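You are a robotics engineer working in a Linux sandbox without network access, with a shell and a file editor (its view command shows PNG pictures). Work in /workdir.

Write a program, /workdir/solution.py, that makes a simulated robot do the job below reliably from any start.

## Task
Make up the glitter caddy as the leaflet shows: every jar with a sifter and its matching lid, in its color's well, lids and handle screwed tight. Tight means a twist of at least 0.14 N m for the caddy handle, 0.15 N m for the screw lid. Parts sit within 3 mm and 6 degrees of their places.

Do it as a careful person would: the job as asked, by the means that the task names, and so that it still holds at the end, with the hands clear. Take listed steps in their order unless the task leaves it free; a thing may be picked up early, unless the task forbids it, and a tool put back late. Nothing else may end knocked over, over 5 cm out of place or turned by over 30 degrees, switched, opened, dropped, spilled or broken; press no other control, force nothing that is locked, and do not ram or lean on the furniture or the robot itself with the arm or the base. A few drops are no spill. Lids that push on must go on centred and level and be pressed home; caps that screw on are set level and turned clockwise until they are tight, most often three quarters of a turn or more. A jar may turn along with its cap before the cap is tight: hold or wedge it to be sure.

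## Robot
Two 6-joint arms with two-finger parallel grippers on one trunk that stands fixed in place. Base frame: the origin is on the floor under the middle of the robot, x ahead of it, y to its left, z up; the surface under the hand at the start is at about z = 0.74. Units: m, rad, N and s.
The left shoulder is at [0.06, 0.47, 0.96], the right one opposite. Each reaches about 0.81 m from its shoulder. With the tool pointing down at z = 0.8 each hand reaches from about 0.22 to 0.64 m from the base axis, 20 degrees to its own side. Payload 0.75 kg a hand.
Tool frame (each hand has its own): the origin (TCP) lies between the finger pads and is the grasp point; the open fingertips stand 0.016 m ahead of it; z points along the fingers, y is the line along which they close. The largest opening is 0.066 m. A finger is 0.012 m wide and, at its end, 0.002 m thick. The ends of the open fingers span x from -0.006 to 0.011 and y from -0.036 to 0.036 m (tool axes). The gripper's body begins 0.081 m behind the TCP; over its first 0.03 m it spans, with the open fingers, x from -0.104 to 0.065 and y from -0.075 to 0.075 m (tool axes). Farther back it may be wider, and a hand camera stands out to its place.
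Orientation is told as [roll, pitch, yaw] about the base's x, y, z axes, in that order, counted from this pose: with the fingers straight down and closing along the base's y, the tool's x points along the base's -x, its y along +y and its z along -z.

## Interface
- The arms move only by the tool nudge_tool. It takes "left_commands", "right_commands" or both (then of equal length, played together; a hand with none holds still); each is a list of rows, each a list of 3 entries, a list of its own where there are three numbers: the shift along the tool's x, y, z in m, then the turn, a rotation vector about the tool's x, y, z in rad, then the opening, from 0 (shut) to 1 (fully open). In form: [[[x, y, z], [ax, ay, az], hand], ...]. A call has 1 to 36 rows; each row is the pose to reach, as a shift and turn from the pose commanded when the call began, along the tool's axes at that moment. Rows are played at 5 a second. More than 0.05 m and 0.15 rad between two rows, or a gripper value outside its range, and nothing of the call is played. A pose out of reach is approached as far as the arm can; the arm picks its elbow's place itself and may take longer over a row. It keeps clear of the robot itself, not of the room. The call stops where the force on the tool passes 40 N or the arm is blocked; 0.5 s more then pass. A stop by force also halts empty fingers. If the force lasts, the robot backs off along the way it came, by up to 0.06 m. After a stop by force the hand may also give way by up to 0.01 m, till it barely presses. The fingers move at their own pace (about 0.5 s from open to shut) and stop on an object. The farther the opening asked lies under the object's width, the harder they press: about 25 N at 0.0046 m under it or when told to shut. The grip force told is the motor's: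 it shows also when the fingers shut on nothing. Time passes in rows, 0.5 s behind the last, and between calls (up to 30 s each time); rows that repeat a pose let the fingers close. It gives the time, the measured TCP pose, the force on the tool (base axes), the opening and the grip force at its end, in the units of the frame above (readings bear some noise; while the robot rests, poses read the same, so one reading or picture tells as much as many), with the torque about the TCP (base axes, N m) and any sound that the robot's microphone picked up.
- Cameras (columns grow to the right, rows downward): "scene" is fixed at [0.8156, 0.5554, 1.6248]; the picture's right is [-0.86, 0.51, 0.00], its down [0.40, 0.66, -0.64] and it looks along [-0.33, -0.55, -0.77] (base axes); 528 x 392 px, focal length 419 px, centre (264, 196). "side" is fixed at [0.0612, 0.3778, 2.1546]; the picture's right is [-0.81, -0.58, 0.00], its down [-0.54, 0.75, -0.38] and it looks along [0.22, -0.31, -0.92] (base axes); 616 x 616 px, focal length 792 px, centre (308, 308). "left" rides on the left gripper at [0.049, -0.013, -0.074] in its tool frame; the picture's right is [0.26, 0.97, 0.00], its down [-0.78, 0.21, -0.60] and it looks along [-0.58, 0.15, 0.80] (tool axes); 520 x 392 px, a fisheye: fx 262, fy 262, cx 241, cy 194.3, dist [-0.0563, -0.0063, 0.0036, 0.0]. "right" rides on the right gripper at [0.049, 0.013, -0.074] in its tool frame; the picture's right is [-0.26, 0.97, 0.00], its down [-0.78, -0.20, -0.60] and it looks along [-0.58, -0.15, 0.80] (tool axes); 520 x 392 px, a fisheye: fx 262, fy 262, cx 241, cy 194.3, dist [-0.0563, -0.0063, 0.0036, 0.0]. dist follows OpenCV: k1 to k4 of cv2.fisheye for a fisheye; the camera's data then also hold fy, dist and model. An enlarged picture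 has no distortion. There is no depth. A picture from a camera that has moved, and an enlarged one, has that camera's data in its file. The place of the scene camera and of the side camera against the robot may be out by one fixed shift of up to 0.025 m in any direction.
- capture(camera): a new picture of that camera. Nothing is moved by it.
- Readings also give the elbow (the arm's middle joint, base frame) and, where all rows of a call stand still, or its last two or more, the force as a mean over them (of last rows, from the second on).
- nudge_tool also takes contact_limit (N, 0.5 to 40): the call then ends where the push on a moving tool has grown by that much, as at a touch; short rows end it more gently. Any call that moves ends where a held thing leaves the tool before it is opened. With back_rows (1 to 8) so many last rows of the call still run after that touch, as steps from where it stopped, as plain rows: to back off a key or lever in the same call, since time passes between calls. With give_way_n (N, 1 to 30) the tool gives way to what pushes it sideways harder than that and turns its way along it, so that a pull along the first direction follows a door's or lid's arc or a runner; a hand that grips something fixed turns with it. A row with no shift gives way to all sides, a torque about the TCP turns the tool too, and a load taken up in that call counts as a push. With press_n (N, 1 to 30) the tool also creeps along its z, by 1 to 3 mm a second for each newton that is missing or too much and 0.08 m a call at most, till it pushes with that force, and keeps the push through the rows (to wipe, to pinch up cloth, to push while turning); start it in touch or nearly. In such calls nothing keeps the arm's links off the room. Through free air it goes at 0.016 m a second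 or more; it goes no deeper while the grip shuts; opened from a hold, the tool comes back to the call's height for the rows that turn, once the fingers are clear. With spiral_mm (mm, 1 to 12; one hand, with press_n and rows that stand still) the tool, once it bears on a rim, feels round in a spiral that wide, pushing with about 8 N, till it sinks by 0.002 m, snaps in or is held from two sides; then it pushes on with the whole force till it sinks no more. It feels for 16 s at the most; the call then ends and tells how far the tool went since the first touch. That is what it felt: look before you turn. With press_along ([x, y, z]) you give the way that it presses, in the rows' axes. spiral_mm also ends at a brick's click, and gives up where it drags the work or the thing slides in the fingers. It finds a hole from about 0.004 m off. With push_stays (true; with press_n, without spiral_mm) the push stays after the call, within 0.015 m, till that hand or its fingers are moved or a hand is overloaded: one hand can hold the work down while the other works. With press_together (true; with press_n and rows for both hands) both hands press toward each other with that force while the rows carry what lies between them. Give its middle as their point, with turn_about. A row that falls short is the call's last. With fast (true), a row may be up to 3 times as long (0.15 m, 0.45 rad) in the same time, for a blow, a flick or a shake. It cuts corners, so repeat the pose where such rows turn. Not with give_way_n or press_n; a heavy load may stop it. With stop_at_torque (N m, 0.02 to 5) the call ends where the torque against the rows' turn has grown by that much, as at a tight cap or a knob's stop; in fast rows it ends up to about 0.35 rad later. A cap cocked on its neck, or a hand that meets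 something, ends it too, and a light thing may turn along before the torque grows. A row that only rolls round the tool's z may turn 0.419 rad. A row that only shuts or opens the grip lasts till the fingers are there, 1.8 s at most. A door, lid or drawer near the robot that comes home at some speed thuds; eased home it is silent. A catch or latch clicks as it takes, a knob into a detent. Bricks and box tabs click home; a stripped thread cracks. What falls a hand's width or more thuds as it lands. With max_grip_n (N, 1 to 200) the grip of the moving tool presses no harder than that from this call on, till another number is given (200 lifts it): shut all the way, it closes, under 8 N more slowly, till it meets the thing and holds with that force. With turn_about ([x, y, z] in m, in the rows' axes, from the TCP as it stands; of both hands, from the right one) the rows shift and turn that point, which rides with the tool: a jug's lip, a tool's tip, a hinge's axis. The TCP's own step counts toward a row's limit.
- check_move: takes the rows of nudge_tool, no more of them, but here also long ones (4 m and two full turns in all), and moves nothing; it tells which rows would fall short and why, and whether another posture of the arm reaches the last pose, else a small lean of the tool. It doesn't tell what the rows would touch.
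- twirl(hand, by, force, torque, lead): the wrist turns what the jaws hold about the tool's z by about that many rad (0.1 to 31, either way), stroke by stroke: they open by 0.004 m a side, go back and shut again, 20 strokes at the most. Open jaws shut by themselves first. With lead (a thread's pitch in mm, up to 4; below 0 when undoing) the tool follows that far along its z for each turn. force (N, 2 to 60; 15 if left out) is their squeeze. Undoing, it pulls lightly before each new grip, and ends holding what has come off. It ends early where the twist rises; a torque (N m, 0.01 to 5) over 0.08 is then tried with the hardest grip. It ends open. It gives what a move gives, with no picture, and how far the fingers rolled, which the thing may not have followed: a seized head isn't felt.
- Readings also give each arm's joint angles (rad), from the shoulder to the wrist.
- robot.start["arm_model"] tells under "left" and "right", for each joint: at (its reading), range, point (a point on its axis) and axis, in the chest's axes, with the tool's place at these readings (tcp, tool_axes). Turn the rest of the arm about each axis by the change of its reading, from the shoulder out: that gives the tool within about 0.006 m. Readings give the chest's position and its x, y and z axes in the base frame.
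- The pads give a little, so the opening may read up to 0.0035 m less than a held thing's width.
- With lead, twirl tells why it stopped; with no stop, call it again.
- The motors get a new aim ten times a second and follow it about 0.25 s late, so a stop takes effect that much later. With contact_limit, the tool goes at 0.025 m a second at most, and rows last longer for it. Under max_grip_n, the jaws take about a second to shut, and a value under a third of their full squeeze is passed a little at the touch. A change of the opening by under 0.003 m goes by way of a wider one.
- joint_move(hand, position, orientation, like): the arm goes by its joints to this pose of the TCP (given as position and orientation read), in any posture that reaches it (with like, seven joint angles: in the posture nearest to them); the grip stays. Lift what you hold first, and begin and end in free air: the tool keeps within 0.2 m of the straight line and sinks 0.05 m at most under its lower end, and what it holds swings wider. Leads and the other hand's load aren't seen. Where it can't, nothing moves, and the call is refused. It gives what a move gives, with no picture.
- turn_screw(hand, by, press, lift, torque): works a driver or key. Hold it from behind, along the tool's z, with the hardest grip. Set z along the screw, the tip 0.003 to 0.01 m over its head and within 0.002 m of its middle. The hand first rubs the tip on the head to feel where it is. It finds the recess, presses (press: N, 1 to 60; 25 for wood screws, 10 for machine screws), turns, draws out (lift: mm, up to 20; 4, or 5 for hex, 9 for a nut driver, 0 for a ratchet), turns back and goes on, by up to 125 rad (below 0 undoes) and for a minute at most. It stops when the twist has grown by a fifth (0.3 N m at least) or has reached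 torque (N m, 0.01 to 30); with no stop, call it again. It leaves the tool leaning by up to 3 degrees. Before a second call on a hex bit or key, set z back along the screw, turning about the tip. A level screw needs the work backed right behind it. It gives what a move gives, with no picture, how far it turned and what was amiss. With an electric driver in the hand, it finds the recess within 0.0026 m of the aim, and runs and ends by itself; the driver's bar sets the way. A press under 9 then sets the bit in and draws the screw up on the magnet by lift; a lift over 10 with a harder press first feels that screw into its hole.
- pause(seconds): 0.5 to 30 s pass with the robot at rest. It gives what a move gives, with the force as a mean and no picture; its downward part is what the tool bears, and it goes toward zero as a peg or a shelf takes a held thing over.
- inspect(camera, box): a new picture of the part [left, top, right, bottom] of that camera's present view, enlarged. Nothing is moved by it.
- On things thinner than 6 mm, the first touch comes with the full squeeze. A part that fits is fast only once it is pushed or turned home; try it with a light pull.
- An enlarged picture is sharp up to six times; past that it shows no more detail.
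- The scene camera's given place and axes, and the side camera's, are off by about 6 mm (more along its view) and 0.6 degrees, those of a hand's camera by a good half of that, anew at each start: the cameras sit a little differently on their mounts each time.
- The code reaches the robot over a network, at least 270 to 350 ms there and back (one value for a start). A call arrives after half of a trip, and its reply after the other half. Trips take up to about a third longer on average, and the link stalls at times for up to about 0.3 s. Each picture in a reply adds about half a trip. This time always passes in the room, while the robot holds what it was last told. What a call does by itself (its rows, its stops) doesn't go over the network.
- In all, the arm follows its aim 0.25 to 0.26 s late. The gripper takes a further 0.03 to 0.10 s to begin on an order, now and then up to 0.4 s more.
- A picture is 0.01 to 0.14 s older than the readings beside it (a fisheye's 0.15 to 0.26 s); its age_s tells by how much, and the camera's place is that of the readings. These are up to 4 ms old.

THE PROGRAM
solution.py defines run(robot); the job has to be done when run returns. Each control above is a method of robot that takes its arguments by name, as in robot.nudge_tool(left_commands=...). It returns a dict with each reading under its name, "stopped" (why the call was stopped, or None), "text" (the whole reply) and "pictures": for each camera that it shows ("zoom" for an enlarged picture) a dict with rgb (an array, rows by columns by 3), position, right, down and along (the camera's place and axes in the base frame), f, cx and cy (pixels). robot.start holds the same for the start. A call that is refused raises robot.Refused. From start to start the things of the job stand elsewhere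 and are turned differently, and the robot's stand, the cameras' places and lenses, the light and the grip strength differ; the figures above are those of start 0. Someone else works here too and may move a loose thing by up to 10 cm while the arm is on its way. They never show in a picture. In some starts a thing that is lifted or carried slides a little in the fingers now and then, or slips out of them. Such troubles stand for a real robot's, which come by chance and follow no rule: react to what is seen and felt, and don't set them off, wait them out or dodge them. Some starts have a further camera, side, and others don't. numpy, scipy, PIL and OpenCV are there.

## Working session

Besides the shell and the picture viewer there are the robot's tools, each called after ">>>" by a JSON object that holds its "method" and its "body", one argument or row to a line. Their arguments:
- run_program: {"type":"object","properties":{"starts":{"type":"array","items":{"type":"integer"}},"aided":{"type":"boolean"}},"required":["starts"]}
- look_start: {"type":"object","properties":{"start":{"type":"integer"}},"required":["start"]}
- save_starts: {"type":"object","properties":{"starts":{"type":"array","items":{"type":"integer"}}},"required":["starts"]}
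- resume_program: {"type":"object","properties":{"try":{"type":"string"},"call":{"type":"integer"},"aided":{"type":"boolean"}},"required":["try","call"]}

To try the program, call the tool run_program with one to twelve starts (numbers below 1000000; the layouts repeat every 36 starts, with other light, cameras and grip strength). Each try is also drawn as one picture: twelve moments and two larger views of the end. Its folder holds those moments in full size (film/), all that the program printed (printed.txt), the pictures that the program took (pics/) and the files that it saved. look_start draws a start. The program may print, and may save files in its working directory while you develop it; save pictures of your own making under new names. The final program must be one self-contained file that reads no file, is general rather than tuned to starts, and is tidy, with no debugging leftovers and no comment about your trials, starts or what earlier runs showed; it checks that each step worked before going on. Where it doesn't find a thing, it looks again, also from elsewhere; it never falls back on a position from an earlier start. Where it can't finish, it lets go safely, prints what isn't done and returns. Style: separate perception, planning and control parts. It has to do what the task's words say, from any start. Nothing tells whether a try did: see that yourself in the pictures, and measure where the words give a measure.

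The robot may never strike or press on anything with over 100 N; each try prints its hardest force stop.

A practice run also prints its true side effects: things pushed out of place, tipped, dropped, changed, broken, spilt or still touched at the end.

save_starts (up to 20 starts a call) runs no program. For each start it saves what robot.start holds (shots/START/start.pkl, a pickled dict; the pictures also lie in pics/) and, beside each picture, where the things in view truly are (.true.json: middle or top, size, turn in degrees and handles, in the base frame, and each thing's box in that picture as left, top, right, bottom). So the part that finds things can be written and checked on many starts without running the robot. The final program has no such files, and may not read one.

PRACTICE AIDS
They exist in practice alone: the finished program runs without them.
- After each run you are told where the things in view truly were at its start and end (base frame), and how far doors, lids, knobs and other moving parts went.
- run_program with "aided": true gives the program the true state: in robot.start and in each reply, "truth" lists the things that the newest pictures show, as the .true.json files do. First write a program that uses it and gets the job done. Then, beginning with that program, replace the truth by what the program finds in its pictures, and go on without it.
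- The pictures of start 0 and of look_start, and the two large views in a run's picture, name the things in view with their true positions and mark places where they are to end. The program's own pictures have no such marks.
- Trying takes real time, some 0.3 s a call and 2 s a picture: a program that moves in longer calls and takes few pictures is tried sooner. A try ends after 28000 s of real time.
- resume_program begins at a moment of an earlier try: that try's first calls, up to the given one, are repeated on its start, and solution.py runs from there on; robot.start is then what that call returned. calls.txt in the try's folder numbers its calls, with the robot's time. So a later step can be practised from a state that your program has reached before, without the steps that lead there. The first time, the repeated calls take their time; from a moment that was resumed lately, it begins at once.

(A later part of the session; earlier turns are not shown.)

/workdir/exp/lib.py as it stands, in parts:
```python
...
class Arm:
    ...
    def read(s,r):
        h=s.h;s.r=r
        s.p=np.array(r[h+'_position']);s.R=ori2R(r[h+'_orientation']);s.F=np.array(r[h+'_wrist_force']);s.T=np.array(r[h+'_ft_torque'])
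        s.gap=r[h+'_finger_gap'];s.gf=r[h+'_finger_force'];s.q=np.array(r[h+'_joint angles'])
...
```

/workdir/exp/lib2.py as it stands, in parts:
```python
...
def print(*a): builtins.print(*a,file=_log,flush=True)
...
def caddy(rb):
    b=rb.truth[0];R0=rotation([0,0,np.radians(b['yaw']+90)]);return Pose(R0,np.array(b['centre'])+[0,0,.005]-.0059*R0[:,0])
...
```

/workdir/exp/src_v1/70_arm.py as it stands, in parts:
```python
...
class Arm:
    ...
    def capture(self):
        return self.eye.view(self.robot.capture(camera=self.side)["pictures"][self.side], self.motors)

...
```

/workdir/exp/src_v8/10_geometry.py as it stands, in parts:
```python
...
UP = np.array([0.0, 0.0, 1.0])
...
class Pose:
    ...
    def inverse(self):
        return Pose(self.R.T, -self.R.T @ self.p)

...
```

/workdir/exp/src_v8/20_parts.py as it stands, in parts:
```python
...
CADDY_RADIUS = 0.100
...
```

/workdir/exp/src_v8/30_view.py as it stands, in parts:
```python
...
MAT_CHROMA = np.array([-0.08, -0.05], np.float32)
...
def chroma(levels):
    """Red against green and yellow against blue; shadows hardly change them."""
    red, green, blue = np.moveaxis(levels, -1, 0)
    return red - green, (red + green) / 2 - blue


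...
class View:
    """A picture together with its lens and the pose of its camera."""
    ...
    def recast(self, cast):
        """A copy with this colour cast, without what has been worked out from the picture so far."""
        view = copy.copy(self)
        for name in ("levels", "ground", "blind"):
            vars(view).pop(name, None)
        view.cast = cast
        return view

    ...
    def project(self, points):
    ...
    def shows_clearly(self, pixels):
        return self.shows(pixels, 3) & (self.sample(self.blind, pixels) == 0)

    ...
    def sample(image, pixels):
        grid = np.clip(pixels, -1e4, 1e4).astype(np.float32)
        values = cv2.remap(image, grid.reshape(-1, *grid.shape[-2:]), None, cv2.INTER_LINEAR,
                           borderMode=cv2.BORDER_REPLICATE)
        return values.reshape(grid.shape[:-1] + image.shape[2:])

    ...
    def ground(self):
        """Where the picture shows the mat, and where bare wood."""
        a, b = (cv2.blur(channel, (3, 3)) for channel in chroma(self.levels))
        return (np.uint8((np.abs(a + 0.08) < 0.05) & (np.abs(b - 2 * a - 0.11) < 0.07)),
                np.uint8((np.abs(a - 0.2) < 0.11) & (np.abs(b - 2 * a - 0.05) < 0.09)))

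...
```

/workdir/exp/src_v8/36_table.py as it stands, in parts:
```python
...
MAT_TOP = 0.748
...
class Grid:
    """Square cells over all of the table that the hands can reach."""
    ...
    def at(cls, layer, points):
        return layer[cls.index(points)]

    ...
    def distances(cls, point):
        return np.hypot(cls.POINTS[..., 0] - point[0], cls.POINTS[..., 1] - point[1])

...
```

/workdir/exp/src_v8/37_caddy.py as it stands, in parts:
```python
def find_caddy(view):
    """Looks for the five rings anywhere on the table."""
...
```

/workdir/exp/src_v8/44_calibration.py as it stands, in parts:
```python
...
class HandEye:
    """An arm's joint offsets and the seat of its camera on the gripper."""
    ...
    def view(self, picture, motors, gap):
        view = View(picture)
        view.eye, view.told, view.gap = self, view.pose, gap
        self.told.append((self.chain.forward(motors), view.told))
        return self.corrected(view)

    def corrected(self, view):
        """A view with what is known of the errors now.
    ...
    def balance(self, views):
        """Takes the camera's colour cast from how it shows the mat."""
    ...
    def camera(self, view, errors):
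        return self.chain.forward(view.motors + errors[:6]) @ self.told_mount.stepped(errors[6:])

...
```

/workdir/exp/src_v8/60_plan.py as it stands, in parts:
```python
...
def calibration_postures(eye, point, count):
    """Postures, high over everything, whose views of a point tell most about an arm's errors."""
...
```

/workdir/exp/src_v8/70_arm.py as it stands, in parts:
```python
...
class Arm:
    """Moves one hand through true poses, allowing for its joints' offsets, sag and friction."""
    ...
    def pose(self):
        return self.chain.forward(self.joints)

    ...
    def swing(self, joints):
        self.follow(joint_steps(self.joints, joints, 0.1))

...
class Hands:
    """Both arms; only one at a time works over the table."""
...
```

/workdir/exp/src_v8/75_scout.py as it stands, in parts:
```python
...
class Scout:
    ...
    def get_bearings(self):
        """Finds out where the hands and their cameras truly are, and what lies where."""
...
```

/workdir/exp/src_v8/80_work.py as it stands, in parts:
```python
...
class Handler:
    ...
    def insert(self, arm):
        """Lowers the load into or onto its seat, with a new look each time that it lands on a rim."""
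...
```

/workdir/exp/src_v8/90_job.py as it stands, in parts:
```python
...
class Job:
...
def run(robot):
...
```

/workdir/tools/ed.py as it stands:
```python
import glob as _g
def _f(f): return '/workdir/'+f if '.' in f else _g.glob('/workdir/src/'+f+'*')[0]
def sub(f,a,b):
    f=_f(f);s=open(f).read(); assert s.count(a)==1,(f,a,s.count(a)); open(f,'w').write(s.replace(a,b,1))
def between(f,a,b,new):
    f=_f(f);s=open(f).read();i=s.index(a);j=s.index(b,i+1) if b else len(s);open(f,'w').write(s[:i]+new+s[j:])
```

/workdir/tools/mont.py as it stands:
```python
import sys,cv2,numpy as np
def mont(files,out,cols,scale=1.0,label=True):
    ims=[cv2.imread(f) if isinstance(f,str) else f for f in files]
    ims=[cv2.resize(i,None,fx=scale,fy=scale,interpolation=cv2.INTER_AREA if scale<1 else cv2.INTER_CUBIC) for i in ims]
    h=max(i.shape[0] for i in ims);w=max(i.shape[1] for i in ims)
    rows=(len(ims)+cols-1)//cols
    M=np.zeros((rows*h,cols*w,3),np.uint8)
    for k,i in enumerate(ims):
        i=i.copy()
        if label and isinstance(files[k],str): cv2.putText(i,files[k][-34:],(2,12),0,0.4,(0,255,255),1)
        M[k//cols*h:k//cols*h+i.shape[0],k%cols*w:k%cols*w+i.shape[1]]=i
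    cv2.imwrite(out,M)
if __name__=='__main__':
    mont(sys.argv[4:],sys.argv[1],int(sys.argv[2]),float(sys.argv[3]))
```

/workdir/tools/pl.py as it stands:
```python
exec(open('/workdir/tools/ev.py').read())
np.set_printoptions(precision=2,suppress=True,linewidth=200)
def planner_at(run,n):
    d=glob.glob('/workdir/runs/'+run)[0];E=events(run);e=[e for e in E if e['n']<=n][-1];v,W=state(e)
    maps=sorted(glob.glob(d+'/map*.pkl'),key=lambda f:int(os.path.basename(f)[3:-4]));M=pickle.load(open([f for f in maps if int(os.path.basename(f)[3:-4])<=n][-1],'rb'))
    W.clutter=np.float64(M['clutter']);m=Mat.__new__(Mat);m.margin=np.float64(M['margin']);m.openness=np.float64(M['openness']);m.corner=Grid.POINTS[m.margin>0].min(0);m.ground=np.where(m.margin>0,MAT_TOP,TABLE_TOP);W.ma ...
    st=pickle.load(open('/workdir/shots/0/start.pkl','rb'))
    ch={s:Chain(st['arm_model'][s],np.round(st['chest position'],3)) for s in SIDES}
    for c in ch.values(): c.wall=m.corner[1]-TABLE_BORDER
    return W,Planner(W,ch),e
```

```bash
cd /workdir && ls runs/060_start820417/pics/*.png | sed -n 5,60p | xargs -n1 basename | tr '\n' ' '; cat runs/060_start820417/pics/006_zoom.json; python tools/mont.py /tmp/m.png 3 0.7 $(ls runs/060_start820417/pics/*zoom.png | sed -n 13,18p); cat tools/refind.py; nproc
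```

```text
006_zoom.png 009_zoom.png 011_zoom.png 014_zoom.png 016_zoom.png 019_zoom.png 022_zoom.png 024_zoom.png 027_zoom.png 031_zoom.png 033_zoom.png 036_zoom.png 040_zoom.png 042_zoom.png 045_zoom.png 047_zoom.png 050_zoom.png 052_zoom.png 055_zoom.png 059_zoom.png 061_zoom.png 064_zoom.png 068_zoom.png 070_zoom.png 073_zoom.png 075_zoom.png 079_zoom.png 081_zoom.png 083_zoom.png 086_zoom.png 088_zoom.png 090_zoom.png 093_zoom.png 095_zoom.png 097_zoom.png 099_zoom.png 102_zoom.png 104_zoom.png 107_zoom.png 110_zoom.png 112_zoom.png 114_zoom.png 117_zoom.png 119_zoom.png 121_zoom.png 123_zoom.png 127_zoom.png 129_zoom.png 131_zoom.png 133_zoom.png 136_zoom.png 138_zoom.png 141_zoom.png 147_zoom.png 149_zoom.png 155_zoom.png {"position": [0.2855, -0.1417, 1.1577], "right": [-0.5891, 0.8077, -0.0245], "down": [0.684, 0.5144, 0.5173], "along": [0.4305, 0.288, -0.8555], "f": 292.3, "cx": 261.1, "cy": 371.2, "age_s": 0.166}exec(open('/workdir/tools/pl.py').read())
import sys
for a in sys.argv[1:]:
    run,n=a.split('#');n=int(n);W,P,e=planner_at(run,n);E=[e for e in events(run) if e['n']>=n][:3];V=[state(e)[0] for e in E]
    M=[p for p in W.parts if not p.pose]
    for p in M: p.last_spot=W.seat(p).p
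    W.find_parts(V)
    for p in M: print(a,p,p.pose and ((p.pose.p-W.seat(p).p)*1000,p.pose.z,W.sits(p)))
2
```

View /tmp/m.png

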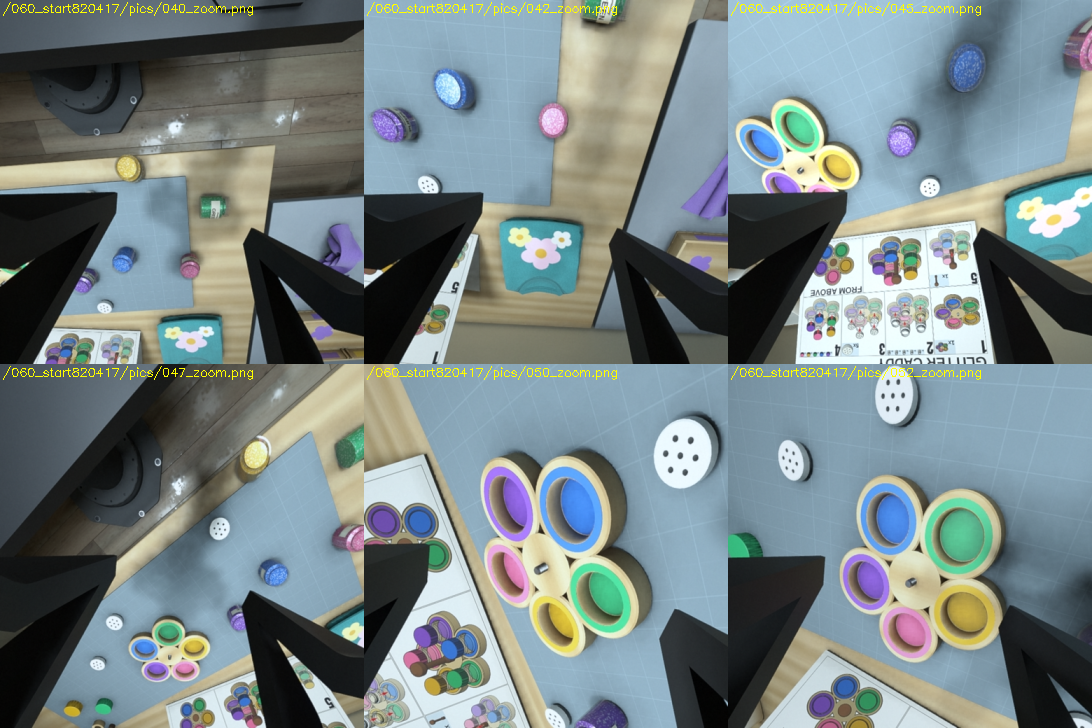

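>>> {"method": "save_starts", "body": {
  "starts": [820417]
}}

```text
shots/820417: start.pkl, pics/000_scene.true.json, pics/000_right.true.json, pics/000_left.true.json, pics/000_side.true.json
```

```bash
cd /workdir && cat > tools/replay.py <<'EOF'
import glob, json, pickle, sys, time
import numpy as np, cv2
exec(''.join(open(f).read() for f in sorted(glob.glob('/workdir/src/*.py'))))
np.set_printoptions(precision=3, suppress=True, linewidth=200)
def load(f):
    d = json.load(open(f[:-4] + '.json')); d['rgb'] = cv2.imread(f)[..., ::-1].copy(); return d
def make(run):
    start = pickle.load(open('/workdir/shots/%s/start.pkl' % run.split('start')[1], 'rb'))
    class R: pass
    R.start = start
    job = Job(R); files = sorted(glob.glob('/workdir/runs/%s/pics/*zoom.png' % run), key=lambda f: int(f.split('/')[-1].split('_')[0]))
    job.files = files; job.k = 0; job.views = []
    mounts = {s: a.eye.told[0][0].inverse() @ a.eye.told[0][1] for s, a in job.hands.arms.items()}
    def zoom(a, *x):
        pic = load(files[job.k]); job.k += 1
        a.motors = a.chain.inverse(View(pic).pose @ mounts[a.side].inverse())
        v = a.eye.view(pic, a.motors, 0.066); v.file = files[job.k - 1]; job.views.append(v); return v
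    Arm.zoom = zoom; Arm.follow = lambda *a: None; Hands.travel = lambda *a: None
    return job
EOF
cat > /tmp/r1.py <<'EOF'
exec(open('/workdir/tools/replay.py').read())
job = make('060_start820417')
job.scout.get_bearings()
W = job.world
print('pics', job.k, 'caddy', W.caddy.p, {s: a.eye.cast for s, a in job.hands.arms.items()})
for p in W.parts: print(p.paint, p.shape.name, p.pose and p.pose.p)
print('openness', Grid.at(W.mat.openness, np.array([.539, .134, 0])), Grid.at(W.mat.margin, np.array([.539, .134, 0])))
sys.path.insert(0, 'tools'); from mont import mont
ims = []
for v in job.views[:6] + job.views[12:16]:
    v = v.eye.corrected(v); im = v.rgb[..., ::-1].copy(); im[v.ground[0] > 0] = (255, 0, 0); im[v.ground[1] > 0] = (0, 0, 255); ims.append(im)
mont(ims, '/tmp/m.png', 5, 0.45)
EOF
python /tmp/r1.py
```

```text
pics 22 caddy [ 0.528 -0.046  0.77 ] {'right': array([-0.07 , -0.104]), 'left': array([-0.034, -0.088])}
pink lid [ 0.37  -0.357  0.761]
gold lid [ 0.518 -0.4    0.761]
green lid [ 0.565 -0.322  0.76 ]
blue lid [ 0.644 -0.466  0.76 ]
purple lid [ 0.409 -0.483  0.757]
pink jar None
gold jar [ 0.758 -0.087  0.779]
green jar [ 0.724 -0.1    0.775]
blue jar None
purple jar None
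white sifter [ 0.325 -0.254  0.755]
white sifter [ 0.445 -0.212  0.758]
white sifter [ 0.385 -0.091  0.755]
white sifter None
white sifter None
brown handle None
openness 0.07013815 -0.20400000000000001
```

View /tmp/m.png

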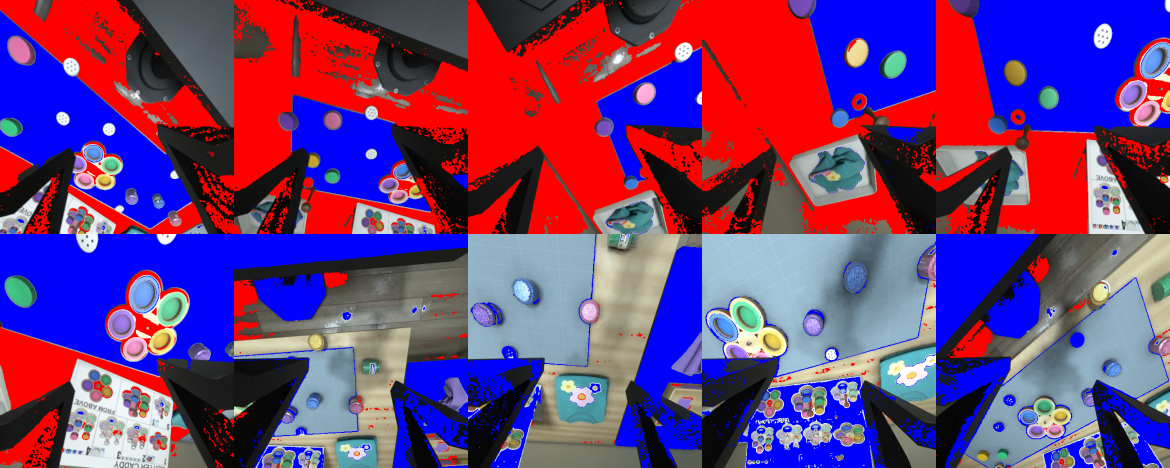

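```bash
cd /workdir && ls shots | tr '\n' ' '; cat > /tmp/r2.py <<'EOF'
exec(open('/workdir/tools/replay.py').read())
seen = set()
for run in sorted(glob.glob('runs/*'))[::-1]:
    s = run.split('start')[1]
    files = sorted(glob.glob(run + '/pics/*zoom.png'), key=lambda f: int(f.split('/')[-1].split('_')[0]))
    if s in seen or len(files) < 22 or not s.isdigit() or int(files[0].split('/')[-1].split('_')[0]) > 10 or int(run[5:8]) < 20: continue
    seen.add(s); out = []
    for fs in (files[:6], files[12:16]):
        V = [View(load(f)) for f in fs]
        e = HandEye(None); e.balance(V)
        P = Grid.POINTS[(abs(Grid.POINTS[..., 0] - .49) < .1) & (Grid.distances([.5, -.04]) < .35) & (Grid.distances([.5, -.04]) > .12)] + UP * MAT_TOP
        T, B = [], []
        for v in V:
            px = v.project(P); px = px[v.shows_clearly(px)]
            if len(px): T.append(np.transpose(chroma(v.sample(v.levels, px))) - MAT_CHROMA); B.append(v.sample(v.rgb, px))
        T = np.concatenate(T); g = np.median(T, axis=0)
        e2 = HandEye(None); e2.balance([v.recast(g) for v in V])
        out.append('old %s geo %s re %s G%s' % (e.cast, g, e2.cast - g, np.percentile(np.concatenate(B)[:, 1], [20, 80]).astype(int)))
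    print(s.rjust(6), ' | '.join(out))
EOF
python /tmp/r2.py
```

```text
0 1 10 1001 1002 1003 11 113 12 123456 13 14 15 150 16 17 18 19 2 20 20006 20007 21 22 23 24 25 26 27 28 29 3 30 31 32 33 34 35 36 37 38 39 4 40 5 500001 5004 5005 6 7 700002 76 8 820417 9 900003 999999  97533 old [-0.009 -0.034] geo [-0.008 -0.032] re [-0.001 -0.002] G[100 145] | old [-0.012 -0.044] geo [-0.013 -0.046] re [0.    0.003] G[127 166]
820417 old [-0.07  -0.104] geo [-0.071 -0.105] re [-0.  0.] G[135 176] | old [-0.034 -0.088] geo [-0.105 -0.14 ] re [0.002 0.002] G[140 177]
606060 old [-0.026 -0.044] geo [-0.026 -0.046] re [-0.     0.001] G[140 188] | old [ 0.    -0.009] geo [-0.001 -0.011] re [0.001 0.002] G[140 191]
 48211 old [0.021 0.017] geo [0.023 0.017] re [-0.001  0.001] G[122 171] | old [0.013 0.011] geo [0.012 0.01 ] re [0.001 0.002] G[131 174]
314159 old [0.027 0.052] geo [0.026 0.052] re [0.001 0.001] G[121 158] | old [0.038 0.062] geo [0.038 0.063] re [0.002 0.002] G[148 188]
271828 old [-0.075 -0.08 ] geo [-0.08  -0.084] re [-0.002 -0.001] G[114 155] | old [-0.013 -0.033] geo [-0.016 -0.036] re [0.002 0.003] G[131 167]
   791 old [0.034 0.007] geo [0.034 0.007] re [ 0. -0.] G[116 155] | old [ 0.015 -0.003] geo [ 0.015 -0.004] re [0.002 0.002] G[127 170]
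   790 old [-0.054 -0.116] geo [-0.056 -0.116] re [-0.001 -0.002] G[118 174] | old [-0.032 -0.078] geo [-0.033 -0.078] re [0.001 0.   ] G[123 164]
   786 old [0.04  0.013] geo [0.04  0.012] re [0.    0.001] G[125 168] | old [0.042 0.029] geo [0.043 0.028] re [0.001 0.002] G[124 186]
   785 old [0.026 0.006] geo [0.027 0.006] re [0. 0.] G[110 155] | old [ 0.017 -0.002] geo [ 0.017 -0.002] re [0.001 0.001] G[120 169]
   784 old [-0.049 -0.052] geo [-0.049 -0.053] re [-0.001 -0.   ] G[119 162] | old [-0.031 -0.044] geo [-0.034 -0.046] re [0.003 0.002] G[143 181]
   783 old [ 0.003 -0.047] geo [ 0.005 -0.046] re [-0.002 -0.001] G[129 187] | old [ 0.007 -0.043] geo [ 0.006 -0.045] re [0.002 0.003] G[141 194]
   782 old [-0.019 -0.01 ] geo [-0.019 -0.011] re [-0.     0.001] G[115 153] | old [-0.035 -0.034] geo [-0.037 -0.037] re [0.002 0.002] G[133 174]
   781 old [ 0.021 -0.007] geo [ 0.023 -0.007] re [-0.001 -0.001] G[100 142] | old [0.036 0.013] geo [0.034 0.013] re [0.003 0.001] G[136 175]
   778 old [0.03  0.051] geo [0.03 0.05] re [0.001 0.001] G[145 197] | old [0.019 0.027] geo [0.019 0.026] re [0.002 0.002] G[144 190]
   777 old [-0.013 -0.012] geo [-0.012 -0.013] re [-0.     0.001] G[144 197] | old [-0.05 -0.04] geo [-0.052 -0.043] re [0.001 0.003] G[146 196]
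   775 old [ 0.003 -0.024] geo [ 0.002 -0.024] re [0.001 0.   ] G[135 184] | old [-0.022 -0.052] geo [-0.024 -0.054] re [0.002 0.002] G[135 179]
   773 old [0.02  0.014] geo [0.02  0.014] re [0. 0.] G[114 156] | old [0.015 0.013] geo [0.014 0.012] re [0.001 0.002] G[129 176]
   772 old [0.054 0.057] geo [0.055 0.057] re [0.001 0.001] G[122 174] | old [0.06  0.038] geo [0.06  0.038] re [0.001 0.002] G[139 185]
   771 old [-0.012 -0.054] geo [-0.014 -0.055] re [0.001 0.001] G[115 155] | old [ 0.01  -0.006] geo [ 0.007 -0.009] re [0.003 0.003] G[144 191]
   770 old [-0.048 -0.05 ] geo [-0.048 -0.05 ] re [-0.001 -0.001] G[119 180] | old [-0.002 -0.032] geo [-0.002 -0.033] re [0.001 0.001] G[124 172]
   768 old [-0.027 -0.013] geo [-0.025 -0.013] re [-0.004 -0.002] G[ 92 152] | old [-0.    -0.002] geo [-0.003 -0.005] re [0.002 0.003] G[111 162]
   767 old [0.034 0.027] geo [0.033 0.027] re [0.001 0.001] G[127 160] | old [0.045 0.021] geo [0.047 0.023] re [-0. -0.] G[126 165]
   766 old [0.054 0.066] geo [0.053 0.065] re [0.001 0.002] G[124 167] | old [0.045 0.054] geo [0.047 0.056] re [-0.001 -0.   ] G[131 174]
   765 old [0.052 0.037] geo [0.052 0.038] re [-0. -0.] G[107 151] | old [0.014 0.006] geo [0.014 0.007] re [ 0.    -0.001] G[130 166]
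   764 old [0.026 0.037] geo [0.027 0.037] re [-0. -0.] G[115 163] | old [0.017 0.01 ] geo [0.016 0.01 ] re [0.001 0.001] G[114 160]
   763 old [-0.    -0.006] geo [ 0.    -0.007] re [-0.     0.001] G[112 157] | old [-0.018 -0.036] geo [-0.02  -0.038] re [0.002 0.002] G[103 136]
   762 old [ 0.021 -0.017] geo [ 0.021 -0.017] re [0.    0.001] G[126 165] | old [0.031 0.011] geo [0.031 0.011] re [0.001 0.001] G[137 170]
   758 old [-0.04  -0.077] geo [-0.043 -0.079] re [ 0.    -0.001] G[110 165] | old [-0.045 -0.09 ] geo [-0.047 -0.092] re [0.001 0.001] G[134 188]
   757 old [-0.031 -0.067] geo [-0.032 -0.067] re [ 0. -0.] G[116 167] | old [-0.007 -0.036] geo [-0.009 -0.039] re [0.002 0.003] G[134 184]
   753 old [0.012 0.044] geo [0.013 0.043] re [-0.     0.001] G[111 168] | old [-0.013  0.032] geo [-0.014  0.031] re [0.001 0.   ] G[123 165]
   743 old [0.061 0.013] geo [0.061 0.013] re [ 0.001 -0.   ] G[127 173] | old [0.033 0.004] geo [0.032 0.004] re [0.002 0.001] G[130 166]
   733 old [0.039 0.039] geo [0.038 0.037] re [0.002 0.002] G[148 198] | old [0.04  0.033] geo [0.04  0.032] re [0.002 0.003] G[138 185]
   724 old [0.004 0.019] geo [0.003 0.018] re [0.    0.002] G[144 187] | old [0.002 0.009] geo [-0.     0.007] re [0.002 0.002] G[132 167]
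   723 old [-0.027 -0.023] geo [-0.028 -0.023] re [-0. -0.] G[103 151] | old [0.015 0.036] geo [0.014 0.035] re [0.001 0.001] G[114 157]
   720 old [-0.021 -0.058] geo [-0.02  -0.058] re [-0.002 -0.   ] G[119 161] | old [-0.017 -0.046] geo [-0.019 -0.049] re [0.002 0.003] G[153 198]
   392 old [-0.069 -0.072] geo [-0.064 -0.068] re [-0.007 -0.006] G[149 222] | old [-0.031 -0.033] geo [-0.034 -0.036] re [0.002 0.002] G[138 198]
   391 old [-0.018 -0.058] geo [-0.019 -0.059] re [-0. -0.] G[120 155] | old [-0.013 -0.046] geo [-0.015 -0.049] re [0.001 0.003] G[152 185]
   384 old [-0.02  -0.054] geo [-0.02  -0.053] re [-0.001 -0.001] G[114 157] | old [-0.069 -0.074] geo [-0.072 -0.077] re [0.002 0.002] G[144 175]
   380 old [ 0.03  -0.006] geo [ 0.03  -0.007] re [0.001 0.001] G[131 163] | old [ 0.019 -0.015] geo [ 0.005 -0.017] re [0.014 0.002] G[148 186]
   378 old [ 0.001 -0.007] geo [ 0.001 -0.007] re [0.    0.001] G[124 173] | old [0.006 0.019] geo [0.006 0.02 ] re [ 0. -0.] G[132 166]
   365 old [-0.077 -0.105] geo [-0.081 -0.111] re [-0.001  0.002] G[149 201] | old [-0.049 -0.051] geo [-0.052 -0.053] re [0.002 0.002] G[136 184]
     9 old [-0.014 -0.052] geo [-0.012 -0.051] re [-0.001 -0.002] G[105 145] | old [-0.057 -0.084] geo [-0.058 -0.083] re [-0.    -0.001] G[109 146]
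    27 old [-0.059 -0.097] geo [-0.06  -0.098] re [-0.002 -0.002] G[104 146] | old [-0.051 -0.08 ] geo [-0.054 -0.085] re [0.002 0.003] G[100 134]
     2 old [0.004 0.022] geo [0.003 0.022] re [ 0. -0.] G[103 151] | old [0.01  0.008] geo [0.008 0.005] re [0.003 0.004] G[117 165]
    10 old [-0.048 -0.052] geo [-0.05  -0.053] re [0.001 0.001] G[124 169] | old [ 0.015 -0.002] geo [ 0.015 -0.003] re [0.    0.001] G[112 152]
    33 old [-0.007 -0.073] geo [-0.005 -0.071] re [-0.002 -0.002] G[101 150] | old [-0.018 -0.079] geo [-0.018 -0.079] re [ 0. -0.] G[138 173]
     3 old [0.051 0.057] geo [0.052 0.057] re [-0. -0.] G[108 147] | old [0.02  0.024] geo [0.021 0.026] re [-0.    -0.001] G[111 153]
     0 old [-0.006  0.012] geo [-0.006  0.01 ] re [0.001 0.002] G[147 189] | old [-0.003 -0.009] geo [-0.005 -0.011] re [0.002 0.002] G[143 198]
     5 old [0.014 0.052] geo [0.015 0.051] re [-0.     0.002] G[114 158] | old [0.03  0.052] geo [0.029 0.051] re [0.002 0.001] G[104 138]
    13 old [0.035 0.056] geo [0.035 0.056] re [-0. -0.] G[116 163] | old [-0.039 -0.011] geo [-0.041 -0.013] re [0.002 0.003] G[128 179]
     4 old [0.003 0.018] geo [0.003 0.017] re [0.001 0.002] G[148 190] | old [0.022 0.039] geo [0.021 0.038] re [0.002 0.003] G[152 190]
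    23 old [-0.007 -0.044] geo [-0.007 -0.043] re [ 0.    -0.001] G[122 179] | old [-0.017 -0.061] geo [-0.022 -0.064] re [0.003 0.002] G[129 184]
    95 old [-0.07  -0.086] geo [-0.071 -0.086] re [ 0.    -0.001] G[126 159] | old [-0.054 -0.066] geo [-0.056 -0.067] re [ 0.002 -0.   ] G[135 169]
    90 old [0.03  0.048] geo [0.031 0.047] re [0.    0.001] G[134 172] | old [-0.01   0.025] geo [-0.01   0.025] re [-0.  0.] G[137 170]
    81 old [-0.006 -0.048] geo [-0.006 -0.048] re [-0. -0.] G[114 164] | old [-0.007 -0.073] geo [-0.007 -0.072] re [-0.001 -0.001] G[115 154]
    72 old [0.02  0.002] geo [0.021 0.002] re [-0.     0.001] G[121 160] | old [-0.022 -0.052] geo [-0.024 -0.054] re [0.002 0.002] G[124 160]
   112 old [-0.075 -0.104] geo [-0.076 -0.104] re [-0.001 -0.001] G[127 165] | old [-0.011 -0.034] geo [-0.013 -0.036] re [0.001 0.001] G[133 164]
     8 old [-0.011 -0.005] geo [-0.01  -0.004] re [-0.001 -0.001] G[109 155] | old [-0.032 -0.043] geo [-0.033 -0.044] re [ 0.001 -0.   ] G[122 158]
     6 old [-0.005 -0.041] geo [-0.005 -0.043] re [-0.     0.002] G[144 186] | old [-0.044 -0.084] geo [-0.045 -0.084] re [0.001 0.   ] G[136 169]
    16 old [ 0.008 -0.038] geo [ 0.008 -0.038] re [0. 0.] G[117 158] | old [-0.011 -0.071] geo [-0.012 -0.072] re [0.002 0.001] G[112 142]
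    15 old [-0.001 -0.015] geo [-0.003 -0.017] re [0.002 0.002] G[119 154] | old [0.03  0.024] geo [0.03  0.023] re [0.002 0.002] G[145 184]
    14 old [-0.028 -0.073] geo [-0.028 -0.072] re [-0.001 -0.002] G[121 172] | old [-0.057 -0.103] geo [-0.057 -0.104] re [-0.001  0.   ] G[134 185]
    12 old [0.041 0.039] geo [0.043 0.04 ] re [-0.001 -0.   ] G[118 163] | old [0.016 0.024] geo [0.018 0.026] re [-0.001 -0.001] G[118 159]
    11 old [-0.022 -0.04 ] geo [-0.022 -0.04 ] re [0. 0.] G[120 149] | old [0.007 0.005] geo [0.006 0.005] re [0.001 0.   ] G[130 158]
     1 old [-0.02 -0.07] geo [-0.019 -0.071] re [-0.001  0.001] G[108 155] | old [-0.019 -0.063] geo [-0.02  -0.064] re [0.001 0.001] G[126 162]
     7 old [0.024 0.017] geo [0.024 0.015] re [0.001 0.003] G[141 183] | old [0.02  0.028] geo [0.019 0.025] re [0.007 0.008] G[168 213]
    18 old [ 0.006 -0.031] geo [ 0.005 -0.031] re [0.001 0.001] G[140 193] | old [-0.002 -0.006] geo [-0.007 -0.013] re [0.004 0.006] G[161 206]
```

```bash
cd /workdir && python - <<'EOF'
exec(open('tools/ed.py').read())
between('44', '    def balance(self, views):', '    def camera(', '''    def balance(self, views, caddy):
        """Takes the camera's colour cast from how it shows the mat to both sides of the caddy."""
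        ahead, aside, _ = np.moveaxis(np.abs(Grid.POINTS - caddy), -1, 0) / CADDY_RADIUS
        mat, samples = Grid.POINTS[(ahead < 1.0) & (aside > 1.2) & (aside < 3.5)] + UP * MAT_TOP, [[self.cast]]
        for view in views:
            pixels = view.project(mat)
            tints = np.transpose(chroma(view.sample(view.levels, pixels))) - MAT_CHROMA + view.cast
            samples.append(tints[view.shows_clearly(pixels) & (view.sample(view.rgb, pixels).max(axis=1) < 210)])
        self.cast = np.median(np.concatenate(samples), axis=0)

''')
between('75', '                self.hands.working.eye.balance(swept)', '            if len(sightings) >= 10:', '''                views += swept
                caddy = max(map(find_caddy, [view for view, _ in sightings[-1:]] or swept), key=lambda fit: fit.support * fit.visible)
                if caddy.support > 0.4:
                    self.hands.working.eye.balance(swept, caddy.pose.p)
                    sightings += self._tour(self.hands.working, caddy.pose.p)
''')
between('75', '    def _tour(self, arm, views):', '                fit = find_caddy(view)', '''    @staticmethod
    def _tour(arm, point):
        """Sightings of the caddy, which stands at about this point, from telling postures."""
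        sightings = []
        for joints in calibration_postures(arm.eye, point, 6):
            arm.swing(joints)
            for radius in (0.135, 0.3):
                view = arm.zoom(point, radius)
''')
EOF
python /tmp/r1.py; grep -n -i -B1 -A1 "pause\|stop" runs/060_start48211/calls.txt | cut -c1-200 | head -60; cat runs/060_start48211/printed.txt
```

```text
pics 22 caddy [ 0.528 -0.046  0.77 ] {'right': array([-0.071, -0.104]), 'left': array([-0.105, -0.14 ])}
pink lid [ 0.37  -0.357  0.761]
gold lid [ 0.518 -0.399  0.761]
green lid [ 0.565 -0.321  0.76 ]
blue lid [ 0.644 -0.466  0.76 ]
purple lid [ 0.409 -0.483  0.757]
pink jar [0.516 0.38  0.774]
gold jar [0.311 0.288 0.772]
green jar [0.392 0.436 0.763]
blue jar [0.488 0.24  0.776]
purple jar [0.536 0.138 0.777]
white sifter [ 0.444 -0.213  0.758]
white sifter [ 0.385 -0.091  0.758]
white sifter [ 0.325 -0.254  0.755]
white sifter [0.632 0.155 0.757]
white sifter [0.363 0.199 0.756]
brown handle None
openness 0.76408076 0.123
57-57 132.7 s nudge_tool
58:58 134.7 s pause
59-59 135.8 s joint_move
--
374-374 729.2 s nudge_tool
375:375 731.2 s pause
376-376 732.3 s joint_move
```

View /tmp/m.png

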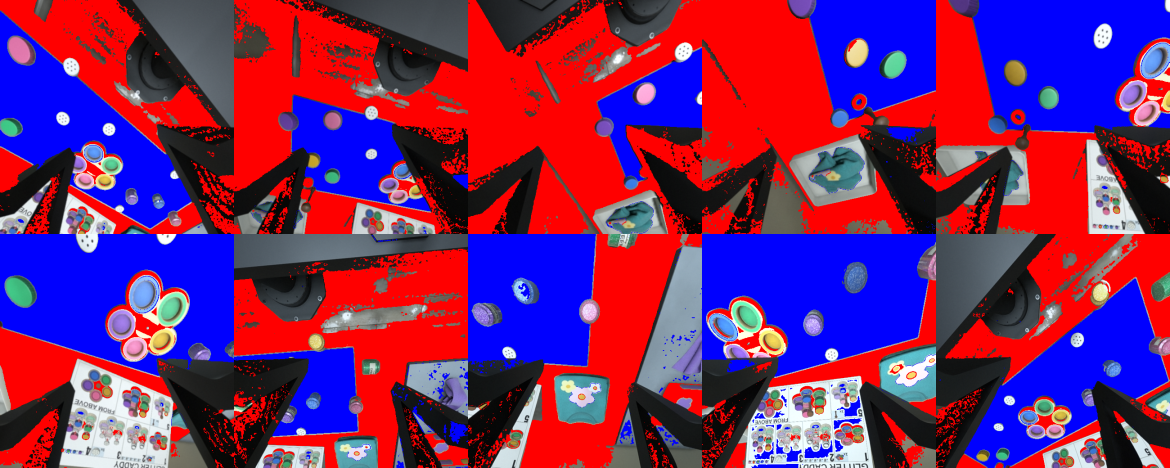

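View /workdir/runs/060_start48211/film.png

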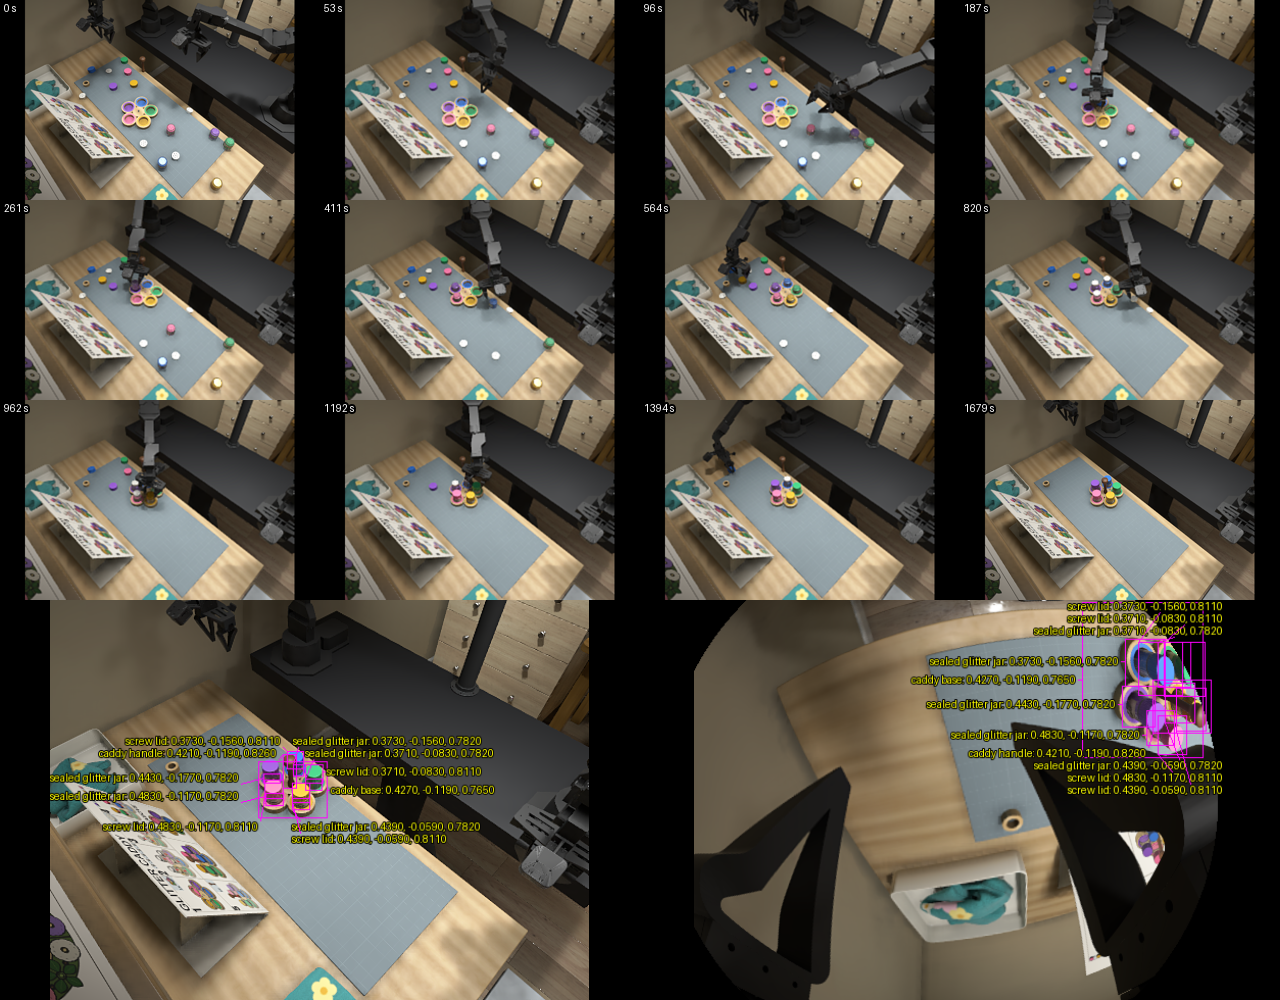

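```bash
cd /workdir && cat > tools/around.py <<'EOF'
import sys, glob, json
sys.path.insert(0, '/workdir/tools'); from mont import mont
run = 'runs/' + sys.argv[1]
calls = [l.split() for l in open(run + '/calls.txt')]
files = sorted(glob.glob(run + '/pics/*zoom.png'), key=lambda f: int(f.split('/')[-1].split('_')[0]))
ins = [int(c[0]) for c in calls if c[3] == 'inspect']; out = []
for a in sys.argv[4:]:
    lo, hi = map(int, a.split('-'))
    print(' '.join('%s:%s:%s' % (c[0], c[1], c[3][:3]) for c in calls[lo - 1:hi]))
    for n, f in zip(ins, files):
        if lo <= n <= hi: out.append(f); print(n, f[-13:], json.load(open(f[:-4] + '.json'))['position'])
mont(out, '/tmp/m.png', int(sys.argv[2]), float(sys.argv[3]))
EOF
python tools/around.py 060_start48211 4 0.55 50-63 366-380
```

```text
50:96.0:ins 51:121.2:nud 52:123.5:nud 53:126.7:nud 54:127.1:ins 55:129.1:nud 56:130.8:nud 57:132.7:nud 58:134.7:pau 59:135.8:joi 60:139.0:nud 61:139.4:ins 62:142.6:nud 63:142.9:ins
50 /064_zoom.png [0.4694, 0.2076, 0.997]
54 /069_zoom.png [0.3574, -0.2438, 0.909]
61 /078_zoom.png [0.3778, -0.3738, 1.0016]
63 /080_zoom.png [0.4008, -0.2152, 1.0492]
366:715.8:nud 367:717.8:nud 368:720.0:nud 369:720.4:ins 370:723.4:nud 371:723.8:ins 372:726.1:nud 373:728.1:nud 374:729.2:nud 375:731.2:pau 376:732.3:joi 377:734.4:nud 378:734.8:ins 379:739.3:nud 380:743.6:nud
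369 /415_zoom.png [0.5438, 0.131, 0.8587]
371 /417_zoom.png [0.332, 0.1215, 0.8461]
378 /424_zoom.png [0.3256, 0.1215, 0.8628]
```

View /tmp/m.png

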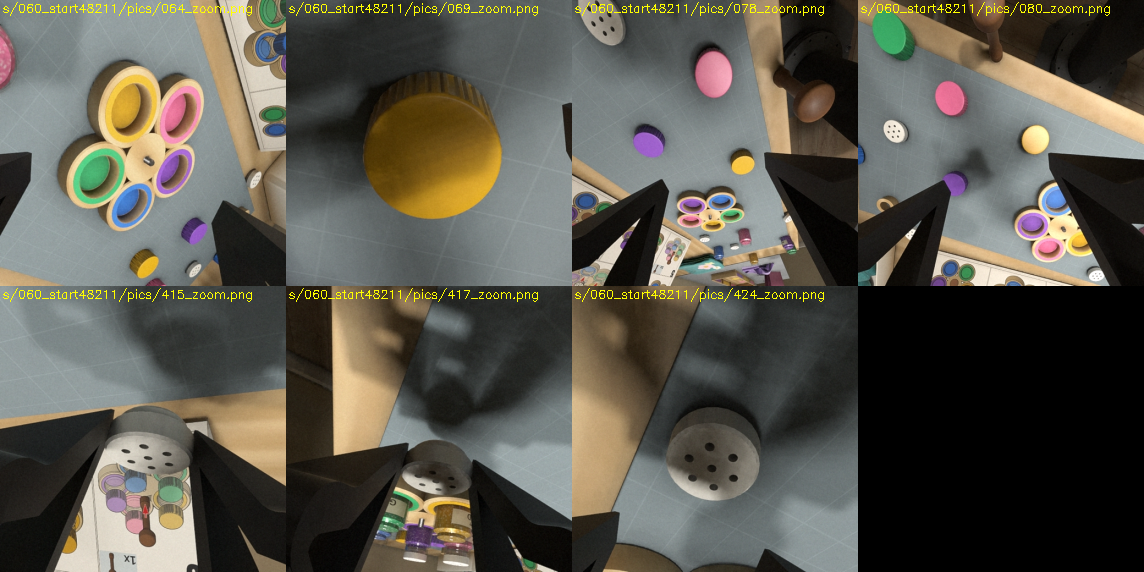

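```bash
cd /workdir && cat > solution.py <<'EOF'
def run(robot):
    print(robot.start["text"])
    robot.inspect(camera="scene", box=[130, 60, 400, 260])
    robot.capture(camera="right")
    robot.capture(camera="left")
EOF
cat src/22_gripper.py
```

```text
# ======================================================================
# The gripper
# ======================================================================

FULL_GAP = 0.066
PAD = np.array([0.0, 0.0, 0.009])  # where the pads' ends bear, in the tool's frame


def finger_skins(gap):
    """Points on each of the two fingers, in the tool's frame."""
    z = np.array([16.5, 10, 3, -5, -14, -24, -38, -55])
    back, front, thickness = (np.interp(-z, [-16.5, 38, 55], sizes) for sizes in ([-5, -22, -26], [7, 24, 27], [2.5, 22, 22]))
    return np.array([np.concatenate([np.c_[x, side * (gap * 500 + depth * thickness), z]
                                     for x in (back, (back + front) / 2, front) for depth in (0, 1)]) for side in (-1, 1)]) / 1000


@cache
def gripper_points(gap):
    """Points on the gripper's skin, with a margin round its body."""
    rail = itertools.product((-25, 0, 25), range(-80, 81, 16), (-74, -105))
    camera = itertools.product((40, 70), (-25, 0, 25), (-64, -90))
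    housing = itertools.product((-115, -95, -75, -55, -35), (-36, -12, 12, 36), (-99, -150))
    wrist = itertools.product((-35, 35), (-35, 0, 35), (-150, -195, -240))
    return np.concatenate([*finger_skins(gap), np.array([*rail, *camera, *housing, *wrist]) / 1000])
```

>>> {"method": "resume_program", "body": {
  "try": "060_start48211",
  "call": 57
}}

```text
start 48211: the program ran to its end; ended at 135 s after 3 calls; force stops 1, the hardest at 40 N; side effects: none; picture: runs/062_start48211/film.png
truly, at the start (base frame, m): caddy base middle [0.536, -0.05, 0.765], turned -90.0 degrees; sifter middle [0.56, 0.242, 0.756], turned -94.0 degrees; sealed glitter jar middle [0.486, 0.138, 0.776], turned 165.0 degrees; sifter middle [0.325, 0.12, 0.752], turned 102.0 degrees; sealed glitter jar middle [0.528, 0.443, 0.768], turned -165.0 degrees; sifter middle [0.626, 0.097, 0.756], turned 51.0 degrees; sealed glitter jar middle [0.341, 0.374, 0.776], turned 128.0 degrees; sifter middle [0.466, -0.405, 0.756], turned 54.0 degrees; sealed glitter jar middle [0.63, 0.227, 0.776], turned 164.0 degrees; sifter middle [0.681, -0.353, 0.749], turned 3.0 degrees; sealed glitter jar middle [0.35, 0.297, 0.776], turned 76.0 degrees; caddy handle middle [0.303, -0.276, 0.796], turned -117.0 degrees; screw lid middle [0.386, -0.321, 0.759], turned 159.0 degrees; screw lid middle [0.422, -0.221, 0.759], turned 71.0 degrees; screw lid middle [0.339, -0.416, 0.759], turned 34.0 degrees; screw lid middle [0.535, -0.489, 0.757], turned 72.0 degrees
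truly, at the end (base frame, m): caddy base middle [0.536, -0.05, 0.765], turned -90.0 degrees; sifter middle [0.56, 0.242, 0.756], turned -94.0 degrees; sealed glitter jar middle [0.486, 0.138, 0.776], turned 165.0 degrees; sifter middle [0.325, 0.12, 0.752], turned 102.0 degrees; sealed glitter jar middle [0.528, 0.443, 0.768], turned -165.0 degrees; sifter middle [0.626, 0.097, 0.756], turned 51.0 degrees; sealed glitter jar middle [0.341, 0.374, 0.776], turned 128.0 degrees; sifter middle [0.466, -0.405, 0.756], turned 54.0 degrees; sealed glitter jar middle [0.63, 0.227, 0.776], turned 164.0 degrees; sifter middle [0.681, -0.353, 0.749], turned 3.0 degrees; sealed glitter jar middle [0.35, 0.297, 0.776], turned 76.0 degrees; caddy handle middle [0.303, -0.276, 0.796], turned -117.0 degrees; screw lid middle [0.386, -0.321, 0.759], turned 159.0 degrees; screw lid middle [0.395, -0.173, 0.759], turned 70.0 degrees; screw lid middle [0.339, -0.416, 0.759], turned 34.0 degrees; screw lid middle [0.535, -0.489, 0.757], turned 72.0 degrees
time_s: 132.7
left_position: [0.3584, 0.466, 1.0169]
left_orientation: [-0.03, 0.009, 0.03]
left_wrist_force: [-0.9, -0.5, -1.2]
left_ft_torque: [0.03, -0.06, 0.01]
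left_finger_gap: 0.066
left_finger_force: 0.1
left_joint angles: [-0.005, -0.183, 0.0, 1.92, 0.031, 1.414, 0.017]
left_elbow: [0.0639, 0.4699, 1.2658]
right_position: [0.4238, -0.2228, 0.7851]
right_orientation: [-0.012, 0.016, 0.513]
right_wrist_force: [-2.4, -1.8, 1.6]
right_ft_torque: [0.24, -0.16, 0.09]
right_finger_gap: 0.066
right_finger_force: 0.1
right_joint angles: [0.6, 0.579, 0.0, 1.693, -0.012, 0.887, 0.094]
right_elbow: [0.237, -0.3491, 1.1781]
right joints allow a turn about the tool's z of: [2.967, -3.142]
chest position: [0.0, 0.0001, 0.9601]
chest axes: [[1.0, 0.0001, 0.0001], [-0.0001, 1.0, 0.0], [-0.0001, 0.0, 1.0]]
stops so far: 1, the hardest at 40 N
stopped in row 4 (right hand): the force on the tool passed its limit at 40 N (the readings are from after the stop); the commanded pose is now the measured one
```

```bash
cd /workdir && cat > solution.py <<'EOF'
def run(robot):
    show = lambda r: print([l for l in r["text"].split("\n") if not l.startswith(("right", "chest"))])
    show(robot.start)
    robot.capture(camera="left")
    show(robot.nudge_tool(left_commands=[[[0, 0, 0], [0, 0, 0], 0.046 / 0.066]] * 2))
    robot.capture(camera="left")
EOF
```

```text
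(no output)
```

>>> {"method": "resume_program", "body": {
  "try": "060_start48211",
  "call": 373
}}

```text
start 48211: the program ran to its end; ended at 725 s after 3 calls; force stops 1, the hardest at 40 N; side effects: none; picture: runs/063_start48211/film.png
truly, at the start (base frame, m): caddy base middle [0.536, -0.05, 0.765], turned -90.0 degrees; sifter middle [0.56, 0.242, 0.756], turned -94.0 degrees; sealed glitter jar middle [0.486, 0.138, 0.776], turned 165.0 degrees; sifter middle [0.325, 0.12, 0.752], turned 102.0 degrees; sealed glitter jar middle [0.528, 0.443, 0.768], turned -165.0 degrees; sifter middle [0.626, 0.097, 0.756], turned 51.0 degrees; sealed glitter jar middle [0.341, 0.374, 0.776], turned 128.0 degrees; sifter middle [0.466, -0.405, 0.756], turned 54.0 degrees; sealed glitter jar middle [0.63, 0.227, 0.776], turned 164.0 degrees; sifter middle [0.681, -0.353, 0.749], turned 3.0 degrees; sealed glitter jar middle [0.35, 0.297, 0.776], turned 76.0 degrees; caddy handle middle [0.303, -0.276, 0.796], turned -117.0 degrees; screw lid middle [0.386, -0.321, 0.759], turned 159.0 degrees; screw lid middle [0.422, -0.221, 0.759], turned 71.0 degrees; screw lid middle [0.339, -0.416, 0.759], turned 34.0 degrees; screw lid middle [0.535, -0.489, 0.757], turned 72.0 degrees
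truly, at the end (base frame, m): caddy base middle [0.426, -0.122, 0.765], turned -88.0 degrees; sifter middle [0.56, 0.242, 0.756], turned -94.0 degrees; sealed glitter jar middle [0.48, -0.119, 0.782], turned 135.0 degrees; sifter middle [0.325, 0.12, 0.752], turned 102.0 degrees; sealed glitter jar middle [0.437, -0.063, 0.782], turned 133.0 degrees; sifter middle [0.626, 0.097, 0.756], turned 51.0 degrees; sealed glitter jar middle [0.405, 0.284, 0.776], turned 158.0 degrees; sifter middle [0.481, -0.12, 0.812], turned 85.0 degrees; sealed glitter jar middle [0.37, -0.161, 0.782], turned 28.0 degrees; sifter middle [0.44, -0.18, 0.812], turned 36.0 degrees; sealed glitter jar middle [0.441, -0.18, 0.782], turned 16.0 degrees; caddy handle middle [0.303, -0.276, 0.796], turned -117.0 degrees; screw lid middle [0.386, -0.321, 0.759], turned 159.0 degrees; screw lid middle [0.463, -0.333, 0.759], turned -21.0 degrees; screw lid middle [0.339, -0.416, 0.759], turned 34.0 degrees; screw lid middle [0.535, -0.489, 0.757], turned 72.0 degrees
['time_s: 722.4', 'left_position: [0.3901, 0.3491, 0.884]', 'left_orientation: [-0.265, -0.096, -2.105]', 'left_wrist_force: [0.4, -0.9, 1.9]', 'left_ft_torque: [0.15, 0.19, -0.01]', 'left_finger_gap: 0.0', 'left_finger_force: 17.3', 'left_joint angles: [0.33, 0.309, 0.0, 1.792, 0.038, 1.319, -1.803]', 'left_elbow: [0.1999, 0.4219, 1.2278]', "left joints allow a turn about the tool's z of: [1.222, -4.712]", 'stops so far: 1, the hardest at 40 N']
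['time_s: 724.5', 'left_position: [0.3899, 0.3493, 0.8836]', 'left_orientation: [-0.267, -0.096, -2.107]', 'left_wrist_force: [-0.1, 0.7, 3.0]', 'left_mean force: [-0.01, -0.01, 2.41]', 'left_ft_torque: [0.13, 0.08, -0.06]', 'left_finger_gap: 0.0462', 'left_finger_force: 0.1', 'left_joint angles: [0.33, 0.309, 0.0, 1.794, 0.038, 1.319, -1.803]', 'left_elbow: [0.1999, 0.4219, 1.2278]', "left joints allow a turn about the tool's z of: [1.222, -4.712]", 'stops so far: 1, the hardest at 40 N']
```

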